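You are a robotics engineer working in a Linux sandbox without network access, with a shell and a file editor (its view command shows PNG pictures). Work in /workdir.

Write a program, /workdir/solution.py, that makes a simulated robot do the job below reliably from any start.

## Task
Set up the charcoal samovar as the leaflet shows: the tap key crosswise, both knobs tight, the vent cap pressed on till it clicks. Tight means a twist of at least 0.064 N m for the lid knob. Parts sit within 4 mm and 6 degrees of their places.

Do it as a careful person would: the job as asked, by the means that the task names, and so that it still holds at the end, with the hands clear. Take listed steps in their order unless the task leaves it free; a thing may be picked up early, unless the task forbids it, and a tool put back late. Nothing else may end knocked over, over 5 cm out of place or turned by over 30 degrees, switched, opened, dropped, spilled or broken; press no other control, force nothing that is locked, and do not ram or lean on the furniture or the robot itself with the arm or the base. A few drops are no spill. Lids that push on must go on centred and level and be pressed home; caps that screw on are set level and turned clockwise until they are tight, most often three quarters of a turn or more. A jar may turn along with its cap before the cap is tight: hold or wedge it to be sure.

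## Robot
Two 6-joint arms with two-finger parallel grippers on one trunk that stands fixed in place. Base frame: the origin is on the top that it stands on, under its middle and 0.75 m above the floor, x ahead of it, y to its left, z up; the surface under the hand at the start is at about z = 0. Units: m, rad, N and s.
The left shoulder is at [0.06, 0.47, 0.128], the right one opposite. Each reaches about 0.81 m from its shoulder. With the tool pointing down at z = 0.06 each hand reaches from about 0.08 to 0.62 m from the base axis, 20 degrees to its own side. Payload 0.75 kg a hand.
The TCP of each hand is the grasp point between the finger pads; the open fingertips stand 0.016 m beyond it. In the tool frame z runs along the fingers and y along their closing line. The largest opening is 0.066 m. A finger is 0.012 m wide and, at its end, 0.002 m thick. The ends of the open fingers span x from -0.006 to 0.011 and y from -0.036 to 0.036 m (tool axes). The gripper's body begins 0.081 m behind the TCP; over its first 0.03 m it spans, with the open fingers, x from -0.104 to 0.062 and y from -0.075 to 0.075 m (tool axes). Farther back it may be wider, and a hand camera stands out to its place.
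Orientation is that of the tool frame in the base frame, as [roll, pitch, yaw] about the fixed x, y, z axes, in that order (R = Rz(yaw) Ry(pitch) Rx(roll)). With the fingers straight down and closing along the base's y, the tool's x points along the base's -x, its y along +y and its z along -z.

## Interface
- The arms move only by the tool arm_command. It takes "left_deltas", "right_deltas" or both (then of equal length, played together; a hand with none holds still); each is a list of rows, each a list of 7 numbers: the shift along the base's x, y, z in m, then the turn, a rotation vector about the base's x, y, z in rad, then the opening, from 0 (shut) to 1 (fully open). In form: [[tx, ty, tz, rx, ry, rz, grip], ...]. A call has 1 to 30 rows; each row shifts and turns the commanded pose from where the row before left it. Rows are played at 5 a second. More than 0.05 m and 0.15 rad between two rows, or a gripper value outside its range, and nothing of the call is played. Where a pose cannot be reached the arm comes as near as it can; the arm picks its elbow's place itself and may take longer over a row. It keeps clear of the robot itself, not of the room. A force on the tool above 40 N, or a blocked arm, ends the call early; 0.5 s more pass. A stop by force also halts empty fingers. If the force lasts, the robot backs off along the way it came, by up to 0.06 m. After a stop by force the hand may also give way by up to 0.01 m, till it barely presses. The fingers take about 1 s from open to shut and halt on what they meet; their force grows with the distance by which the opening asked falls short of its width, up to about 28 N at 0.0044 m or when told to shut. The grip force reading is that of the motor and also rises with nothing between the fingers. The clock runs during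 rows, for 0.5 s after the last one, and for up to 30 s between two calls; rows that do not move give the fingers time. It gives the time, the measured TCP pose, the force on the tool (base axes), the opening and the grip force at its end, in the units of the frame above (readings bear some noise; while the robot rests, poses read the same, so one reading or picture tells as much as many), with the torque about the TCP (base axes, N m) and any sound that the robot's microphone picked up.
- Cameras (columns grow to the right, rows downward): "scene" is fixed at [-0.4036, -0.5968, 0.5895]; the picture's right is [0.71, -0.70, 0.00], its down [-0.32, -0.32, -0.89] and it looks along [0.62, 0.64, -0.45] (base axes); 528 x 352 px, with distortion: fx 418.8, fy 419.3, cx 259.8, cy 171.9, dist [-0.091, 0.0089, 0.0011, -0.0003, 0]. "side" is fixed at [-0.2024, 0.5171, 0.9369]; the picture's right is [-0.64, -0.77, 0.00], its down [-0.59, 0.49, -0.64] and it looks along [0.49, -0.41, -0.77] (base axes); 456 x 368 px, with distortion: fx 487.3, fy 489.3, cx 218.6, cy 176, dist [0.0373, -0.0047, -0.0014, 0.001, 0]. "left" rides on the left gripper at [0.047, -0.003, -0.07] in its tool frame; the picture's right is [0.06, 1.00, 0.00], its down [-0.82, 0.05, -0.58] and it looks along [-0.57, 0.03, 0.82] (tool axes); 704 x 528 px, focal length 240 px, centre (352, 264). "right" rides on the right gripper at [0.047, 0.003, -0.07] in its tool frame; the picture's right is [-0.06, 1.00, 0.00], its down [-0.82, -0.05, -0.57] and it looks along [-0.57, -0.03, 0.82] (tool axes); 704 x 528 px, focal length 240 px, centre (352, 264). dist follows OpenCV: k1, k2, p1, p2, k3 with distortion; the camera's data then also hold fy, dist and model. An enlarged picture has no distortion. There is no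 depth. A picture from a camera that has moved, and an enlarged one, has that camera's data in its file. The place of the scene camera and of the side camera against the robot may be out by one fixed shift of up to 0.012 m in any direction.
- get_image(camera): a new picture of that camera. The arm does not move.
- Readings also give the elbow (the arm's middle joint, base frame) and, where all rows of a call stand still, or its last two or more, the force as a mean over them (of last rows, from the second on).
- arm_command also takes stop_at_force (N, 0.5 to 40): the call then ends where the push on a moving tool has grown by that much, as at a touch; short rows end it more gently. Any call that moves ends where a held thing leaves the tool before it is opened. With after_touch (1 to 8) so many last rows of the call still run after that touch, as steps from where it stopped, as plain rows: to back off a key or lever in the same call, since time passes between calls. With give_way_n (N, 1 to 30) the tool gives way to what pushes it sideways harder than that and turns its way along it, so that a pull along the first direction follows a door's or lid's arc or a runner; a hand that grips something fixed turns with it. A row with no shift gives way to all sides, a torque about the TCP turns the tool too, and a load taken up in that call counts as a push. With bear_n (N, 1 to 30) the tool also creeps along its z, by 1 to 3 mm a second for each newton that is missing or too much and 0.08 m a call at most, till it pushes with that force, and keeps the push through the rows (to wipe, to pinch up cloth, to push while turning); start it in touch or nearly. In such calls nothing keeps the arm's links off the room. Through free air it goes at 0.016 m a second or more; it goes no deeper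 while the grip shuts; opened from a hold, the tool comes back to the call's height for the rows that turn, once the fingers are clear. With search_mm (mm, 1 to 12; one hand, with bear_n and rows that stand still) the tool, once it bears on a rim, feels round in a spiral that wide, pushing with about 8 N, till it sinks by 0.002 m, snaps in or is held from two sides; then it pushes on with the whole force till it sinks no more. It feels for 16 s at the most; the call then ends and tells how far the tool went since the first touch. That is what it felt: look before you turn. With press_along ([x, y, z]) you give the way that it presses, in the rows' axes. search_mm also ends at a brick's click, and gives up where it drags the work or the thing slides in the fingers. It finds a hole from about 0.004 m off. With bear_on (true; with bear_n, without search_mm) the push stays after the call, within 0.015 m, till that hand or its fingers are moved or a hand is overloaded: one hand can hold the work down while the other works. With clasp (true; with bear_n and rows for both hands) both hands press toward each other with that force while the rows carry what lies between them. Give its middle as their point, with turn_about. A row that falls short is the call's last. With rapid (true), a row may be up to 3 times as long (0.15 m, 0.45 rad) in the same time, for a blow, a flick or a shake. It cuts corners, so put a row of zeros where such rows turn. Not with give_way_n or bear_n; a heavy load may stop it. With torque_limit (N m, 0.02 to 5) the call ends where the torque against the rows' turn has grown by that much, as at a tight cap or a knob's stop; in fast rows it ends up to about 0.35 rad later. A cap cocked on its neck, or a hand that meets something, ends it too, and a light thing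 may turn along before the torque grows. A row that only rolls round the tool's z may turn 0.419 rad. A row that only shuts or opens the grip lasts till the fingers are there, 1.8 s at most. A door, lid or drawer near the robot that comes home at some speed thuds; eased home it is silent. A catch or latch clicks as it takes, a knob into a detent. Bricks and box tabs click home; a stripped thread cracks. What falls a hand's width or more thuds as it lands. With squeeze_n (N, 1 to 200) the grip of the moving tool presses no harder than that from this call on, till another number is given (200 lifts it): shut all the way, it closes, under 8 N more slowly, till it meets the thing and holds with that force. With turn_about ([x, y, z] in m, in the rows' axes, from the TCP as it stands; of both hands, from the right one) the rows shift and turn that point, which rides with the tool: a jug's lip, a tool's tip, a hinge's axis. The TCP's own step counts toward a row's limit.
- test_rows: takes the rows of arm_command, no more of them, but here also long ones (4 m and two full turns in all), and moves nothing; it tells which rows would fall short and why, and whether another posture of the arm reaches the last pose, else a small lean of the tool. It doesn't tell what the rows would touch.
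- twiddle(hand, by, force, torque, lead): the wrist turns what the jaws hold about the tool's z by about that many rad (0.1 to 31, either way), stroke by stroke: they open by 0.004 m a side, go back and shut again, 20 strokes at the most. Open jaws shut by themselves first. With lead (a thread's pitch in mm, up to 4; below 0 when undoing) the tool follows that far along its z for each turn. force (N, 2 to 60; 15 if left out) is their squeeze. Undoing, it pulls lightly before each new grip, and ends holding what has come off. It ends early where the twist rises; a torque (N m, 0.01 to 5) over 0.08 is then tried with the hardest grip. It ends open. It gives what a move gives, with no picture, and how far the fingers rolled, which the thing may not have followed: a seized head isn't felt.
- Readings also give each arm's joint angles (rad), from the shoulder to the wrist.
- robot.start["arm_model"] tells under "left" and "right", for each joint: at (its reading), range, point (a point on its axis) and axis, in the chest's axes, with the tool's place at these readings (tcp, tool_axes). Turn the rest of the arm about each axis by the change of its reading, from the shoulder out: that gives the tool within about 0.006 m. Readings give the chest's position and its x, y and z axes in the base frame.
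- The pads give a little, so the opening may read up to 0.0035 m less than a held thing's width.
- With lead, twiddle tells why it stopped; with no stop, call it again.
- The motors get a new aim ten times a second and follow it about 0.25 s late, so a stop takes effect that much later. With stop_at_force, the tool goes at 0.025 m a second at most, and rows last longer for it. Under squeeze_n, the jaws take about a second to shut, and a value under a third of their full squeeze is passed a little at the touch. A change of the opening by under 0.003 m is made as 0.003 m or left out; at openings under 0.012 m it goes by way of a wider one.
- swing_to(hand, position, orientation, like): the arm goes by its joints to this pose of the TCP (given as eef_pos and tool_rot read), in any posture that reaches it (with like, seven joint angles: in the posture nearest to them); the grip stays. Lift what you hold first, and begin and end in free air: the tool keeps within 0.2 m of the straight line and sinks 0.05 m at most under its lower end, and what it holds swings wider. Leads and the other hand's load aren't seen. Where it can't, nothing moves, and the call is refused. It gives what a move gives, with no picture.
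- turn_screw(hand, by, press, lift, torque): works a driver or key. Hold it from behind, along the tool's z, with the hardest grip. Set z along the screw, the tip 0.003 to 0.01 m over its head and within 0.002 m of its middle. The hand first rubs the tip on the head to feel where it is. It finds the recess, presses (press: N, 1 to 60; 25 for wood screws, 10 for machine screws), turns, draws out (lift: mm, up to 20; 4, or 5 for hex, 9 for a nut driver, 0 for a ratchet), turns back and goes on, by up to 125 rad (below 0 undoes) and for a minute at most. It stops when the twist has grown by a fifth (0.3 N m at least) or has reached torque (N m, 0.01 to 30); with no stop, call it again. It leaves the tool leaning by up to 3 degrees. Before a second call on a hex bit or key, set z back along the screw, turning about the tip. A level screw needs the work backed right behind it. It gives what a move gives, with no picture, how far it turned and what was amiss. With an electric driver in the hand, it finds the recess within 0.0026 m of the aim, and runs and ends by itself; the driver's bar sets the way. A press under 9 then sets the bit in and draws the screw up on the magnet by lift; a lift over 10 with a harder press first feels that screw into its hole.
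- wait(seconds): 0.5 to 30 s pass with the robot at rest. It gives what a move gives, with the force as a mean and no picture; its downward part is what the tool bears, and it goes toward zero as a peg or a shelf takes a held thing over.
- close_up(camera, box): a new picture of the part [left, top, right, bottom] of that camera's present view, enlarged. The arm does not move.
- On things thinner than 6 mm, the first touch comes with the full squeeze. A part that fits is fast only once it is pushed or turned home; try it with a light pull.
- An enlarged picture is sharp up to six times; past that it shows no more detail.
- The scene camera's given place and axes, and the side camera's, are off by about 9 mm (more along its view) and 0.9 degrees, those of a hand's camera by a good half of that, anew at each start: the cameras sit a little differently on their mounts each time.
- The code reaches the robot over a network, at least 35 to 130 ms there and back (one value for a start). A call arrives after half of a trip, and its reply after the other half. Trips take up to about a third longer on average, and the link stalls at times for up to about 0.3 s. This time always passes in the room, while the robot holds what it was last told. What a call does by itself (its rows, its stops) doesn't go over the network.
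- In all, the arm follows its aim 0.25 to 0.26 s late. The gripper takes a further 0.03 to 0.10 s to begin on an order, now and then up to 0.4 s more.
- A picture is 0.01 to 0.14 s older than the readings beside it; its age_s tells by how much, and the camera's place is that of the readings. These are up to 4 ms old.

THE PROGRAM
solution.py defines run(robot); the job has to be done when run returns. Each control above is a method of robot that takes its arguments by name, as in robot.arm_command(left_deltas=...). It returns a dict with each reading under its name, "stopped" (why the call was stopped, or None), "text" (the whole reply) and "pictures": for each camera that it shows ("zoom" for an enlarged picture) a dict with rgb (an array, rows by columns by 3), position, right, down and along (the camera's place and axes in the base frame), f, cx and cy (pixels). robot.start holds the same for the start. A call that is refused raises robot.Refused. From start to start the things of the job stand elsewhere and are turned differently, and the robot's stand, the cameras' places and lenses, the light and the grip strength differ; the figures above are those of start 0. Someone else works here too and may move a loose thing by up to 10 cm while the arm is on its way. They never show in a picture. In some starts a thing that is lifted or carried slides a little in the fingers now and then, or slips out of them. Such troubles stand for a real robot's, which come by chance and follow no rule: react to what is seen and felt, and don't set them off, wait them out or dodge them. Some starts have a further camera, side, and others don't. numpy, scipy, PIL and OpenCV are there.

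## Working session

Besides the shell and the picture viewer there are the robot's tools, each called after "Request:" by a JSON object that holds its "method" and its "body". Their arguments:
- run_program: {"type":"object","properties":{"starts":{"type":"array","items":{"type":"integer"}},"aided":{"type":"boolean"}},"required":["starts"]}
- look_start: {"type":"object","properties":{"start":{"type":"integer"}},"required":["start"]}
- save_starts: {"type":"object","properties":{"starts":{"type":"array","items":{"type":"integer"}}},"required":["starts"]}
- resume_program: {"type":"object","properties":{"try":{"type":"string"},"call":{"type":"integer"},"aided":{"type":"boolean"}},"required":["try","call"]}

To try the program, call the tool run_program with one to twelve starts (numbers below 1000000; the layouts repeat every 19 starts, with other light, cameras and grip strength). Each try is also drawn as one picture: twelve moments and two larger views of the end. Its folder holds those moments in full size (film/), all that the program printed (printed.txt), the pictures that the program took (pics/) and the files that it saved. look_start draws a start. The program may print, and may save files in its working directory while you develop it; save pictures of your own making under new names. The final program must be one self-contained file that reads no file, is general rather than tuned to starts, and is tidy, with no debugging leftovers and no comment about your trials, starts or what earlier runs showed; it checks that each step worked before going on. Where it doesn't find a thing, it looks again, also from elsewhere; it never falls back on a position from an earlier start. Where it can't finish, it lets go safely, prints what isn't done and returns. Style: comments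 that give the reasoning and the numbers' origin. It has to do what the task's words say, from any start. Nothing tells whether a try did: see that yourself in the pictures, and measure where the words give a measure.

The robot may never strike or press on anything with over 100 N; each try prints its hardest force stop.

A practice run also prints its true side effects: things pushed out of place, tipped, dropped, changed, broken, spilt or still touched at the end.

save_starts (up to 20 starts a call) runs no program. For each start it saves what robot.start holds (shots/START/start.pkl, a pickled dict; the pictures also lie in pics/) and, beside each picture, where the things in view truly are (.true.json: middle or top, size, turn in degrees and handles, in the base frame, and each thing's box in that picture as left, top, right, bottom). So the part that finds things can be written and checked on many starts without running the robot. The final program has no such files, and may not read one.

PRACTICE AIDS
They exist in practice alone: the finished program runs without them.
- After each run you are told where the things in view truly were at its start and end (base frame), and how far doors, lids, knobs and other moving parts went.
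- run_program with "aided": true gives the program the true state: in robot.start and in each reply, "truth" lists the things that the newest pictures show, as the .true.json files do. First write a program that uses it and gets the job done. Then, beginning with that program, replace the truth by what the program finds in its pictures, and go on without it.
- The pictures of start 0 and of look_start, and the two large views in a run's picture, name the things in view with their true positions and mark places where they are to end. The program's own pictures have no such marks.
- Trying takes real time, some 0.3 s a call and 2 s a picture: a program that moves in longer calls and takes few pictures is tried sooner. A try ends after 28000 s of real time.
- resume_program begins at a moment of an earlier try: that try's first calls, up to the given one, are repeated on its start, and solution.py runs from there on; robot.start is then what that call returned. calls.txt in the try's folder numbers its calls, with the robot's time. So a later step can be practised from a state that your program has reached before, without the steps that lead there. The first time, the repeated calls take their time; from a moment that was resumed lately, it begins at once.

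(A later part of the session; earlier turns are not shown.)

```bash
cd /workdir; cat solution.py | head -5; ls src; wc -l src/*.py; grep -n "above\[2, 3\]" src/i_hands.py; grep -n "def attempt" -A45 src/*.py | head -150
```

```text
import sys; sys.path.insert(0,'/workdir/dev')
from devlib import *
a_arm.py
b_shapes.py
c_parts.py
d_motion.py
e_vision.py
f_world.py
g_eyes.py
h_plans.py
i_hands.py
j_job.py
   237 src/a_arm.py
   193 src/b_shapes.py
    87 src/c_parts.py
   172 src/d_motion.py
   406 src/e_vision.py
   121 src/f_world.py
   243 src/g_eyes.py
   251 src/h_plans.py
   305 src/i_hands.py
   205 src/j_job.py
  2220 total
124:                    body.glide(arm, shift(0, 0, above[2, 3] - arm.tool()[2, 3] + 3 * MM) @ arm.tool(), held.pose, 4 * MM)
src/j_job.py:173:    def attempt(self, step, name):
src/j_job.py-174-        """Do a step; after a mishap, look at things afresh and begin it again. Tells if it got done."""
src/j_job.py-175-        for tries in range(6):
src/j_job.py-176-            try:
src/j_job.py-177-                if tries and name:
src/j_job.py-178-                    self.hands.let_go()
src/j_job.py-179-                    self.eyes.review()
src/j_job.py-180-                    base, things = SEATS[name].base, self.world.things
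src/j_job.py-181-                    if base in SEATS and things[name].middle[2] < things[base].middle[2]:
src/j_job.py-182-                        self.install(base)
src/j_job.py-183-                step(name)
src/j_job.py-184-                return True
src/j_job.py-185-            except (Trouble, self.body.robot.Refused) as trouble:
src/j_job.py-186-                print("Mishap:", trouble)
src/j_job.py-187-        return False
src/j_job.py-188-
src/j_job.py-189-    def work(self, first=0):
src/j_job.py-190-        for k, (what, step, name) in list(enumerate(self.steps))[first:]:
src/j_job.py-191-            if not self.attempt(step, name):
src/j_job.py-192-                print("Not done:", "; ".join(what for what, _, _ in self.steps[k:]))
src/j_job.py-193-                with contextlib.suppress(Trouble, self.body.robot.Refused):
src/j_job.py-194-                    self.hands.give_up()
src/j_job.py-195-                break
src/j_job.py-196-            print("Done:", what)
src/j_job.py-197-            save(self.body, self.world, f's{k + 1}', found=self.found)
src/j_job.py-198-        for arm in self.body.arms:
src/j_job.py-199-            with contextlib.suppress(Trouble, self.body.robot.Refused):
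src/j_job.py-200-                self.eyes.park(arm)
src/j_job.py-201-
src/j_job.py-202-
src/j_job.py-203-def run(robot):
src/j_job.py-204-    body = Body(Counting(robot))
src/j_job.py-205-    Job(body, World(body.arms)).work()
```

```bash
cd /workdir; cat src/i_hands.py; cat src/j_job.py
```

```text
# ---------------------------------------------------------------- taking and setting down

class Hands:
    """Takes parts, sets them down, screws and presses them, all by sight."""

    def __init__(self, body, world, eyes):
        self.body, self.world, self.eyes = body, world, eyes
        self.move = None  # the latest that was begun
        self.seat = None  # where it was to end

    def reach(self, arm, pose):
        """Go to a tool pose by a clear way."""
        q = arm.solve(pose)
        if not np.isfinite(q).all():
            raise Trouble(f"the {arm.name} arm can't reach there")
        self.eyes.go(arm, q)

    def sight(self, arm, part):
        """The part as this arm's own camera sees it from close by: what is left of the arm's errors drops out."""
        view = self.eyes.picture(arm, framed([part]))
        others = self.world.blinds(part.name)
        seen = fit(part, [view], others, (3, 2, 1), doubt=(0.7 * MM, 0.5 * DEG, 0.5 * DEG))
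        log(' sight', part.name, between(part.pose, seen.pose) * 1e3, agreement(seen, [view], others).mean())
        if agreement(seen, [view], others).mean() < 0.35:
            keep([view], [seen])
            raise Trouble(f"the {part.name} is no longer where it was")
        return seen

    def clasp(self, arm, part, grasp, gap):
        """Close the fingers on a part. Returns it, with its pose in the tool frame."""
        body, back = self.body, shift(0, 0, -Station.BACK)
        body.grip(arm, gap)
        self.reach(arm, part.pose @ grasp @ back)
        body.settle(arm, part.pose @ grasp @ back)
        part = self.sight(arm, part)
        if body.glide(arm, part.pose @ grasp):
            body.settle(arm, part.pose @ grasp)
        elif np.linalg.norm(between(arm.tool(), part.pose @ grasp)[:3]) > 3.5 * MM:
            raise Trouble(f"the fingers met something on their way to the {part.name}")
        log(' at', between(arm.tool(), part.pose @ grasp) * 1e3)
        held = inv(arm.tool()) @ part.pose
        body.grip(arm, 0)
        log(' gap', arm.gap * 1e3)
        return part.at(shift(0, -apply(held, part.centre)[1], 0) @ held)  # the jaws centre it

    def withdraw(self, arm, gap):
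        """Open the fingers and draw them back."""
        if arm.held:
            self.world.things[arm.held.name] = arm.held.at(arm.tool() @ arm.held.pose)
            arm.held = None
        self.body.grip(arm, gap)
        self.body.glide(arm, arm.tool() @ shift(0, 0, -Station.BACK), last=5 * MM)

    def take(self, move):
        arm, part, self.move, self.body.clicked = move.arm, move.part, move, False
        self.eyes.park(self.body.other(arm))
        held = self.clasp(arm, part, move.grasp, move.gaps[0])
        if not -5 * MM < arm.gap - move.width < 2 * MM:
            raise Trouble(f"the {part.name} wasn't gripped")
        arm.held = held
        del self.world.things[part.name]

    def measure(self, arm, seat, rises):
        """See, with both hands' cameras, how the part sits in the fingers and where its seat is."""
        other, held = self.body.other(arm), arm.held
        if not self.holds():
            raise Trouble(f"the {held.name} has slipped out of the fingers")
        # If it has slid, it has likely sunk, or swung about the line between the pads.
        pads = shift(2.5 * MM, 0, 8 * MM)
        guesses = [held.at(shift(0, 0, -sink * MM) @ arm.tool() @ pads @ about(1, swing * DEG) @ inv(pads) @ held.pose)
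                   for sink in (0, 10, 20) for swing in (0, -12, 12, -24, 24, -36, 36)]
        shown = [guesses[0], held.at(seat.pose(self.world))]
        own = self.eyes.picture(arm, framed(shown))
        views = [own] + self.eyes.look(shown, rises, [other], [own])
        self.eyes.park(other)
        seen, merit = self.eyes.locate(guesses, seat.base, views)
        if merit < 0.36:
            raise Trouble(f"the {held.name} isn't in the hand as it should be")
        arm.held = seen.at(inv(arm.tool()) @ seen.pose)

    def put(self, move, seat):
        """Set the held part down in its seat, and let go only once it is seen to be well on its way in."""
        body, world, arm = self.body, self.world, move.arm
        spin = inv(seat.pose(world)) @ move.goal

        def tool(height):
            goal = shift(0, 0, height) @ seat.pose(world) @ spin
            if arm.held.round:  # how it is spun in the hand doesn't matter
                goal = goal @ about(2, yaw_of(move.grasp @ arm.held.pose))
            return goal @ inv(arm.held.pose)

        def entered():
            off = apply(inv(seat.pose(world)) @ arm.tool(), arm.held.pose[:3, 3])
            log(' miss', off * 1e3, tilt_of(arm.tool() @ arm.held.pose) / DEG)
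            return bool(off[2] < max(seat.depth - 8 * MM, 4 * MM) and np.hypot(*off[:2]) < 5 * MM)

        for height in (seat.rise + 0.02, seat.rise + 0.01):  # stop well above, in case it has slid on the way
            if world.clearance(arm, arm.solve(tool(height)), held=arm.held)[0] > 0.006:
                self.reach(arm, tool(height))
                self.measure(arm, seat, (20,))
                break
        self.reach(arm, tool(seat.rise))
        for _ in range(3):
            body.settle(arm, tool(seat.depth + 0.007), arm.held.pose, within=1 * MM)
            self.measure(arm, seat, (20, 20))
            body.settle(arm, tool(seat.depth + 0.004), arm.held.pose)
            log(' hover', between(arm.tool() @ arm.held.pose, tool(seat.depth + 0.004) @ arm.held.pose) * 1e3)
            above, held = arm.tool(), arm.held
            try:
                # It ends just short of the seat: pushing on the parts below would shift them.
                body.glide(arm, tool(0.5 * MM), held.pose, stride=3 * MM)
                log(' down', between(arm.tool() @ arm.held.pose, tool(0) @ arm.held.pose) * 1e3)
                # If it felt right but looks wrong, more views decide.
                for rises in [(20,), (20, 20)][:1 + entered()]:
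                    arm.held = held
                    self.measure(arm, seat, rises)
                    if entered():
                        return self.withdraw(arm, move.gaps[1])
            finally:
                if self.holds():  # straight back the way it came: it may be in deep enough to lever the samovar
                    arm.held = held
                    body.glide(arm, shift(0, 0, above[2, 3] - arm.tool()[2, 3] + 3 * MM) @ arm.tool(), held.pose, 4 * MM)
        raise Trouble(f"the {arm.held.name} doesn't go in")

    def holds(self):
        return self.move and self.move.arm.held and self.move.arm.gap > 0.3 * self.move.width

    def let_go(self):
        """After a mishap: set what is held down where it came from, and get both hands clear."""
        body, world, move = self.body, self.world, self.move
        if self.holds():
            # Fingers that have just lost their part need time to shut and show it. Taken for full,
            # they would go down into the fallen part and catch it from inside as they open.
            for _ in range(2):
                body.grip(move.arm, 0)
        if self.holds():
            arm, origin = move.arm, move.part.pose
            tool = origin @ inv(arm.held.pose)
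            if world.clearance(arm, arm.solve(tool), graze=3.5 * MM)[0] < 0:  # it has swung too far to lie as it did
                tool = origin @ move.grasp
                tool = shift(origin[:3, 3] - (tool @ arm.held.pose)[:3, 3]) @ tool
            self.reach(arm, shift(0, 0, move.lift) @ tool)
            body.settle(arm, shift(0, 0, move.lift) @ tool, arm.held.pose)
            body.glide(arm, tool, arm.held.pose, stride=3 * MM)
            self.withdraw(arm, move.gaps[0])
        for arm in body.arms:
            if arm.held:  # it has slipped out, and will have fallen about straight down: on its seat or on the table
                lost, arm.held = arm.held.at(arm.tool() @ arm.held.pose), None
                over = lost.pose[:3, 3] - self.seat.pose(world)[:3, 3]
                seated = np.hypot(*over[:2]) < 0.015
                fall = over[2] if seated else lost.middle[2] - world.floor - lost.centre[2] - 0.008
                world.things[lost.name] = lost.at(shift(0, 0, -fall) @ lost.pose, rough=not seated)
            if world.clearance(arm, arm.q, alone=True)[0] < 0.008:
                self.withdraw(arm, arm.gap + 0.012)

    def give_up(self):
        """Leave nothing in the hands. A part that can't go back is lowered till it rests on something."""
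        with contextlib.suppress(Trouble, self.body.robot.Refused):
            self.let_go()
        if self.holds():
            arm = self.move.arm
            height = apply(arm.tool() @ arm.held.pose, arm.held.skin(5 * MM))[:, 2].min() - self.world.floor
            self.body.glide(arm, shift(0, 0, -height) @ arm.tool(), arm.held.pose, stride=6 * MM)
            self.withdraw(arm, self.move.gaps[0])

    def carry(self, move, seat):
        arm, self.seat = move.arm, seat
        self.take(move)
        if not self.body.glide(arm, shift(0, 0, move.lift) @ arm.tool(), arm.held.pose, last=6 * MM):
            raise Trouble(f"the {move.part.name} doesn't come up")
        self.put(move, seat)

    def rake(self, part, arm, tool, stroke):
        """Draw a part along the table with the shut fingertips."""
        body, above = self.body, 0.025 * UP
        self.eyes.park(body.other(arm))
        body.grip(arm, 0.03)
        self.reach(arm, shift(stroke + above) @ tool)
        tool = shift(self.sight(arm, part).middle - part.middle) @ tool
        body.grip(arm, 0)
        body.settle(arm, shift(above) @ tool)
        for step in (0 * UP, stroke, stroke + above):
            body.glide(arm, shift(step) @ tool, stride=4 * MM)
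            log(' rake', between(arm.tool(), shift(step) @ tool) * 1e3)
        self.world.things[part.name] = part.at(shift(0.8 * stroke) @ part.pose, rough=True)

    def swivel(self, part, angle):
        """Turn a part about its axis where it stands."""
        grasps = Grasps(part)
        move = best_move(*[stations(self.world, grasps, part.pose @ about(2, a), 0) for a in (0, angle)])
        if not move:
            raise Trouble(f"no grasp turns the {part.name}")
        arm = move.arm
        log('swivel', arm.name, move.cost, 'lean', np.arccos(-move.grasp[2, 2]) / DEG, np.array(move.gaps) * 1e3)
        self.take(move)
        try:
            held = arm.held.pose
            self.body.glide(arm, arm.tool() @ held @ about(2, angle) @ inv(held), held, last=1 * MM)
        finally:
            self.withdraw(arm, move.gaps[0])

    @contextlib.contextmanager
    def steadied(self, part):
        """While one hand holds the samovar's handle, the other, nearer to the part, may work on it.

        The samovar is light and tall: 1.5 N sideways at its lid tip it over.
        """
        body, worker = self.body, self.eyes.nearer(part.middle)
        holder = body.other(worker)
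        self.eyes.park(worker)
        grasp, gap = handle_grasp(self.world, holder)
        try:
            self.clasp(holder, self.world.things[SAMOVAR.name], grasp, gap)
            if not 0.011 < holder.gap < 0.019:
                raise Trouble("the samovar's handle wasn't gripped")
            yield worker
        finally:
            if np.linalg.norm(worker.tool()[:3, 3] - part.middle) < 0.045:
                if worker.gap > 0.004:
                    body.grip(worker, 0.036)
                q = np.r_[plumb(worker, worker.tool()[:3, 3] + 0.028 * UP)[:5], worker.q[5]]
                body.glide(worker, worker.tool(q), last=5 * MM)
            if self.world.clearance(holder, holder.q, alone=True)[0] < 0.015:
                self.withdraw(holder, gap)

    def hover(self, arm, part, height, roll):
        """Point the open hand down at a part on the lid from above. Returns the joint angles that
        put the TCP at this height over its underside."""
        def posture(part, height):
            return np.r_[plumb(arm, apply(part.pose, [0, 0, height]))[:5], roll]

        self.body.grip(arm, 0.04)
        self.eyes.go(arm, posture(part, height + 0.025))
        self.body.settle(arm, arm.tool(posture(part, height + 0.025)))
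        return posture(self.sight(arm, part), height)

    def screw(self, knob):
        """Turn a knob that stands on its stud till it is tight."""
        body = self.body

        def stroke(first, last, pace, twist):
            body.grip(arm, 0.031)
            body.roll(arm, first, 0.28)
            goal = arm.tool(np.r_[q[:5], first])
            if (abs(between(arm.tool(), goal)) > [1 * MM, 1 * MM, 2.5 * MM, 1 * DEG, 1 * DEG, 3 * DEG]).any():
                body.settle(arm, goal, within=1 * MM)
            if not 0.02 < body.grip(arm, 0) < 0.027:
                raise Trouble(f"the {knob.name} isn't between the fingers")
            at = between(arm.tool(q), arm.tool())[:3] * 1e3  # DEV
            body.bear(arm, 10)  # more than the shoulder's friction hides, so that the lid isn't lifted
            stopped = body.roll(arm, last, pace, torque_limit=twist)
            log('  stroke', body.robot.n, arm.q[5] - first, body.reply[arm.name + '_ft_torque'][2], bool(stopped), at, between(arm.tool(q), arm.tool())[:3] * 1e3, tilt_of(arm.tool() @ DOWN) / DEG, arm.gap * 1e3)
            if not stopped:
                body.bear(arm, -10)
            return stopped

        with self.steadied(knob) as arm:
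            low, high = stroke_range(self.world, arm, knob)
            middle = (low + high) / 2
            q = self.hover(arm, knob, 0.031, middle)
            body.glide(arm, arm.tool(q))
            # The knob runs freely for four turns. Its twist rises over the last half radian, to 0.1 N m,
            # and then it stops dead; the pads slip at 0.2 N m, before the thread comes to harm.
            turned = 0
            while not (stroke(low, high, 0.1, 0.05) and stroke(middle - 0.3, middle + 0.3, 0.025, 0.12)):
                turned += high - low
                if turned > 45:
                    raise Trouble(f"the {knob.name} doesn't get tight")

    def press(self, cap):
        """Press the cap, which stands on the vent, with the shut fingertips till it clicks."""
        body = self.body
        with self.steadied(cap) as arm:
            q = self.hover(arm, cap, 0.022 + 0.016, plumb(arm, cap.middle)[5])
            touch = arm.tool(q) @ shift(-2.5 * MM, 0, 0)
            body.grip(arm, 0)
            for _ in range(3):
                body.glide(arm, shift(3 * MM * UP) @ touch)
                body.settle(arm, shift(3 * MM * UP) @ touch)
                body.glide(arm, touch)
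                self.push(arm, touch)
                if body.clicked:
                    break

    def push(self, arm, touch):
        """Push down harder and harder till there is a click, and straight: a cap that is dragged sideways jams."""
        body, force = self.body, 0
        # Only the shoulder is to move. The other joints go to the middle of their bands, where they hold best.
        arm.gauge()
        slack = np.array([0.0, 1, 0, 0, 0, 0])
        body.insist(arm, [arm.aim + 0.85 * (slack - arm.slack) * arm.band(arm.q)])
        arm.slack = slack
        while not body.clicked and force < 24 and arm.force < 31:  # it takes about 10 N
            off = between(touch, arm.tool())[:3]
            log('  press', force, off * 1e3, arm.force)
            if np.hypot(*off[:2]) > 3 * MM or off[2] < -4 * MM:  # the fingers are sliding off
                break
            if np.hypot(*off[:2]) > 1 * MM:
                body.step(arm, np.r_[0, 0, 0, np.linalg.solve(arm.jacobian(arm.q)[:2, 3:5], -0.6 * off[:2]), 0], 1)
            body.bear(arm, 3)
            force += 3
        log('  pressed', force, between(touch, arm.tool())[:3] * 1e3, arm.force)
        body.bear(arm, -force)


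# ---------------------------------------------------------------- the job

KNOBS = [KNOB.at(np.eye(4), "first knob"), KNOB.at(np.eye(4), "second knob")]
LID_TOP = 0.011

# Where each part rests when it is merely set down. A knob then stands 3.5 mm over the lid.
SEATS = {
    KEY.name: Seat(SAMOVAR.name, (-SOCKET, 0, 0.093), 0.024),
    LID.name: Seat(SAMOVAR.name, (0, 0, 0.179), 0.047),
    KNOBS[0].name: Seat(LID.name, (0, -STUD, LID_TOP + 0.0035), 0.007),
    KNOBS[1].name: Seat(LID.name, (0, STUD, LID_TOP + 0.0035), 0.007),
    CAP.name: Seat(LID.name, (-VENT, 0, LID_TOP + 0.0015), 0.0075),
    CROWN.name: Seat(SAMOVAR.name, (0, 0, 0.208), 0.026),
    POT.name: Seat(CROWN.name, (0, 0, 0.032), 0.007),
    POT_LID.name: Seat(POT.name, (0, 0, 0.0683), 0.0067)}
# Fingers round the key's collar would meet the socket, so they let it slide down the second half of its way.
HALFWAY = Seat(SAMOVAR.name, (-SOCKET, 0, 0.104), 0.013)


class Job:
    """The leaflet's steps, each checked by sight before the next begins."""

    # Well within the 4 mm and 6 degrees that are asked for, and well over what the pictures can be off.
    SHIFT, HEIGHT, TILT, TURN = 3 * MM, 3.4 * MM, 3.5 * DEG, 2.5 * DEG

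    def __init__(self, body, world):
        self.body, self.world = body, world
        self.eyes = Eyes(body, world)
        self.hands = Hands(body, world, self.eyes)
        self.found = {}  # where each part lay at first
        # How far these stand off the samovar's axis (x, y). With the teapot lid's, their play adds up to 4.5 mm.
        self.offsets = {CROWN.name: np.zeros(2), POT.name: np.zeros(2)}
        self.steps = [
            ("find the parts", self.begin, None),
            ("put the tap key in crosswise", self.install, KEY.name),
            ("put the ring lid on", self.install, LID.name),
            ("screw the first knob tight", self.tighten, KNOBS[0].name),
            ("set the ring lid straight", self.install, LID.name),  # it turns a little with each knob
            ("screw the second knob tight", self.tighten, KNOBS[1].name),
            ("set the ring lid straight again", self.install, LID.name),
            ("press the vent cap on", self.click, CAP.name),
            ("see that the ring lid is still straight", self.close, LID.name),
            ("put the crown on", self.install, CROWN.name),
            ("put the teapot on", self.install, POT.name),
            ("put the teapot's lid on", self.cover, POT_LID.name),
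            ("see that the tap key is still crosswise", self.install, KEY.name)]

    def begin(self, _):
        self.eyes.take_stock([LID, CROWN, POT, POT_LID, KEY, *KNOBS, CAP])
        things = self.world.things
        for knob, found in zip(KNOBS, sorted([things[knob.name] for knob in KNOBS], key=lambda knob: knob.middle[1])):
            things[knob.name] = knob.at(found.pose)  # each goes on the stud at its own side
        self.found = {name: thing.pose for name, thing in things.items()}

    def miss(self, name):
        """The pose of a part as seen from its seat; None if it isn't thereabouts."""
        world, seat = self.world, SEATS[name]
        part = world.things[name]
        if part.rough or np.linalg.norm(part.pose[:3, 3] - seat.pose(world)[:3, 3]) > 0.03:
            return None
        guesses = [part.at(part.pose @ T) for T in about(2, np.arange(0, part.symmetry, 15) * DEG)]
        seen, merit = self.eyes.locate(guesses, seat.base, self.eyes.look_round(part, (40, 25, 25)), spin=True)
        if merit < SURE:
            return None
        world.things[name] = seen
        if seat.base == LID.name:
            # A stud under a part is hidden, but the part shows how far the lid has turned:
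            # it can't stand upright within 10 mm of the stud unless it is on it.
            lid = world.things[LID.name]
            place = apply(inv(lid.pose), seen.pose[:3, 3])
            angle = wrap(np.arctan2(place[1], place[0]) - np.arctan2(seat.offset[1], seat.offset[0]))
            if abs(angle) * STUD < 0.0095 and tilt_of(seen.pose) < self.TILT:
                log(' lid turned', angle / DEG)
                world.things[LID.name] = lid.at(lid.pose @ about(2, angle))
        miss = inv(seat.pose(world)) @ seen.pose
        log('check', name, miss[:3, 3] * 1e3, tilt_of(miss) / DEG, 0 if part.round else yaw_of(miss) / DEG)
        return miss

    def flaw(self, name):
        """How far a part is turned from right in its seat; None if it isn't seated."""
        for first in (True, False):  # a second look costs less than taking a part up for nothing
            miss, part = self.miss(name), self.world.things[name]
            if miss is None:
                if first:
                    self.eyes.recount(name)
                    self.eyes.find(name)
                continue
            own = (apply(miss, part.centre) - part.centre)[:2]  # a fit is surest of the middle
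            total = own + self.offsets.get(SEATS[name].base, 0)
            if name in self.offsets:
                self.offsets[name] = total
            log(' offsets', own * 1e3, total * 1e3)
            if (max(np.hypot(*own), np.hypot(*total)) < self.SHIFT and miss[2, 3] < self.HEIGHT
                    and tilt_of(miss) < min(self.TILT, self.SHIFT / part.radius)):
                return 0 if part.round else wrap(yaw_of(miss) * 360 / part.symmetry) * part.symmetry / 360
        return None

    def seat(self, name):
        """Where to aim with a part: it uses some of its play to make up for the offset of what it stands on."""
        if name == KEY.name and tilt_of(self.world.things[name].pose) > 60 * DEG:
            return HALFWAY
        seat = SEATS[name]
        below = self.offsets.get(seat.base, np.zeros(2))
        return Seat(seat.base, seat.offset, seat.depth, -unit(below) * min(np.hypot(*below) / 2, 0.8 * MM))

    def bring(self, name, seat):
        """Carry a part to a seat, or to a spot on the board if it needs another grasp for that."""
        world, part = self.world, self.world.things[name]
        cornered = part.radius < 0.025 and TRUNK.distance(apply(part.pose, part.skin(3 * MM))).min() < 0
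        if cornered and (way := raking(world, part)):  # there the fingers couldn't get well round it
            self.hands.rake(part, *way)
            return
        move, final = plan(world, part, seat.pose(world), seat.rise)
        log(move.part.name, move.width * 1e3, move.goal[:3, 3] * 1e3, move.arm.name, final, move.cost, 'lean', np.arccos(-move.grasp[2, 2]) / DEG, np.array(move.gaps) * 1e3)
        world.tried.append(move.part.pose @ move.grasp)
        self.hands.carry(move, seat if final else self.rest(move.goal))

    def rest(self, pose):
        return Seat(BOARD.name, (inv(self.world.things[BOARD.name].pose) @ pose)[:3, 3], 0)

    def install(self, name):
        """See to it that a part is in its seat and the right way round."""
        for _ in range(8):
            turned = self.flaw(name)
            if turned is None:
                self.bring(name, self.seat(name))
            elif abs(turned) > self.TURN:
                self.hands.swivel(self.world.things[name], -turned)
            else:
                return
        raise Trouble(f"the {name} doesn't stay in its place")

    def fasten(self, name, height):
        """From now on the part is one with the lid."""
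        things = self.world.things
        lid = things[LID.name]
        things[LID.name] = lid.joined(things.pop(name).at(lid.pose @ shift(*SEATS[name].offset[:2], height)))

    def tighten(self, name):
        self.install(name)
        self.hands.screw(self.world.things[name])
        miss = self.miss(name)
        if miss is None or miss[2, 3] > -0.002:
            raise Trouble(f"the {name} has stopped short of the lid")
        self.fasten(name, LID_TOP)

    def click(self, name):
        self.install(name)
        if not self.body.clicked:
            self.hands.press(self.world.things[name])
        if not self.body.clicked:  # a click can go unheard, but it takes the cap 1 mm lower than it stood
            miss = self.miss(name)
            if miss is None or miss[2, 3] > -0.85 * MM:
                raise Trouble(f"the {name} doesn't click")
        self.fasten(name, LID_TOP + 0.001)

    def close(self, name):
        """From now on the lid is one with the samovar: with its knobs it is the better landmark from above."""
        self.install(name)
        things = self.world.things
        things[SAMOVAR.name] = things[SAMOVAR.name].joined(things.pop(name))

    def cover(self, name):
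        """Put the teapot's lid on. If the teapot has turned meanwhile, the lid comes off again to free its neck."""
        self.install(name)
        turned = self.flaw(POT.name)
        if turned is None or abs(turned) > self.TURN + 1.5 * DEG:
            self.bring(name, self.rest(self.found[name]))
            raise Trouble("the teapot has shifted")

    def attempt(self, step, name):
        """Do a step; after a mishap, look at things afresh and begin it again. Tells if it got done."""
        for tries in range(6):
            try:
                if tries and name:
                    self.hands.let_go()
                    self.eyes.review()
                    base, things = SEATS[name].base, self.world.things
                    if base in SEATS and things[name].middle[2] < things[base].middle[2]:
                        self.install(base)
                step(name)
                return True
            except (Trouble, self.body.robot.Refused) as trouble:
                print("Mishap:", trouble)
        return False

    def work(self, first=0):
        for k, (what, step, name) in list(enumerate(self.steps))[first:]:
            if not self.attempt(step, name):
                print("Not done:", "; ".join(what for what, _, _ in self.steps[k:]))
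                with contextlib.suppress(Trouble, self.body.robot.Refused):
                    self.hands.give_up()
                break
            print("Done:", what)
            save(self.body, self.world, f's{k + 1}', found=self.found)
        for arm in self.body.arms:
            with contextlib.suppress(Trouble, self.body.robot.Refused):
                self.eyes.park(arm)


def run(robot):
    body = Body(Counting(robot))
    Job(body, World(body.arms)).work()
```

```bash
cd /workdir; cat build.py; cat /tmp/sub.py
```

```text
"""Concatenate src/*.py into one file without the development lines."""
import glob,re,sys,ast
out=[]
for f in sorted(glob.glob('/workdir/src/*.py')):
    for line in open(f).read().split('\n')[:-1]:
        if re.match(r'\s*(log|trace|keep|save)\(',line) or line.endswith('# DEV'): continue
        out.append(line.rstrip())
s='\n'.join(out)+'\n'
for a,b in (("Body(Counting(robot))","Body(robot)"),("def work(self, first=0):","def work(self):"),("in list(enumerate(self.steps))[first:]:","in enumerate(self.steps):")):
    assert s.count(a)==1,a
    s=s.replace(a,b)
ast.parse(s)
open(sys.argv[1] if len(sys.argv)>1 else '/workdir/solution.py','w').write(s)
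print(len(s.split('\n')),'lines')
def sub(p,a,b):
    p='/workdir/src/'+p; s=open(p).read(); assert s.count(a)==1,(p,a,s.count(a)); open(p,'w').write(s.replace(a,b))
```

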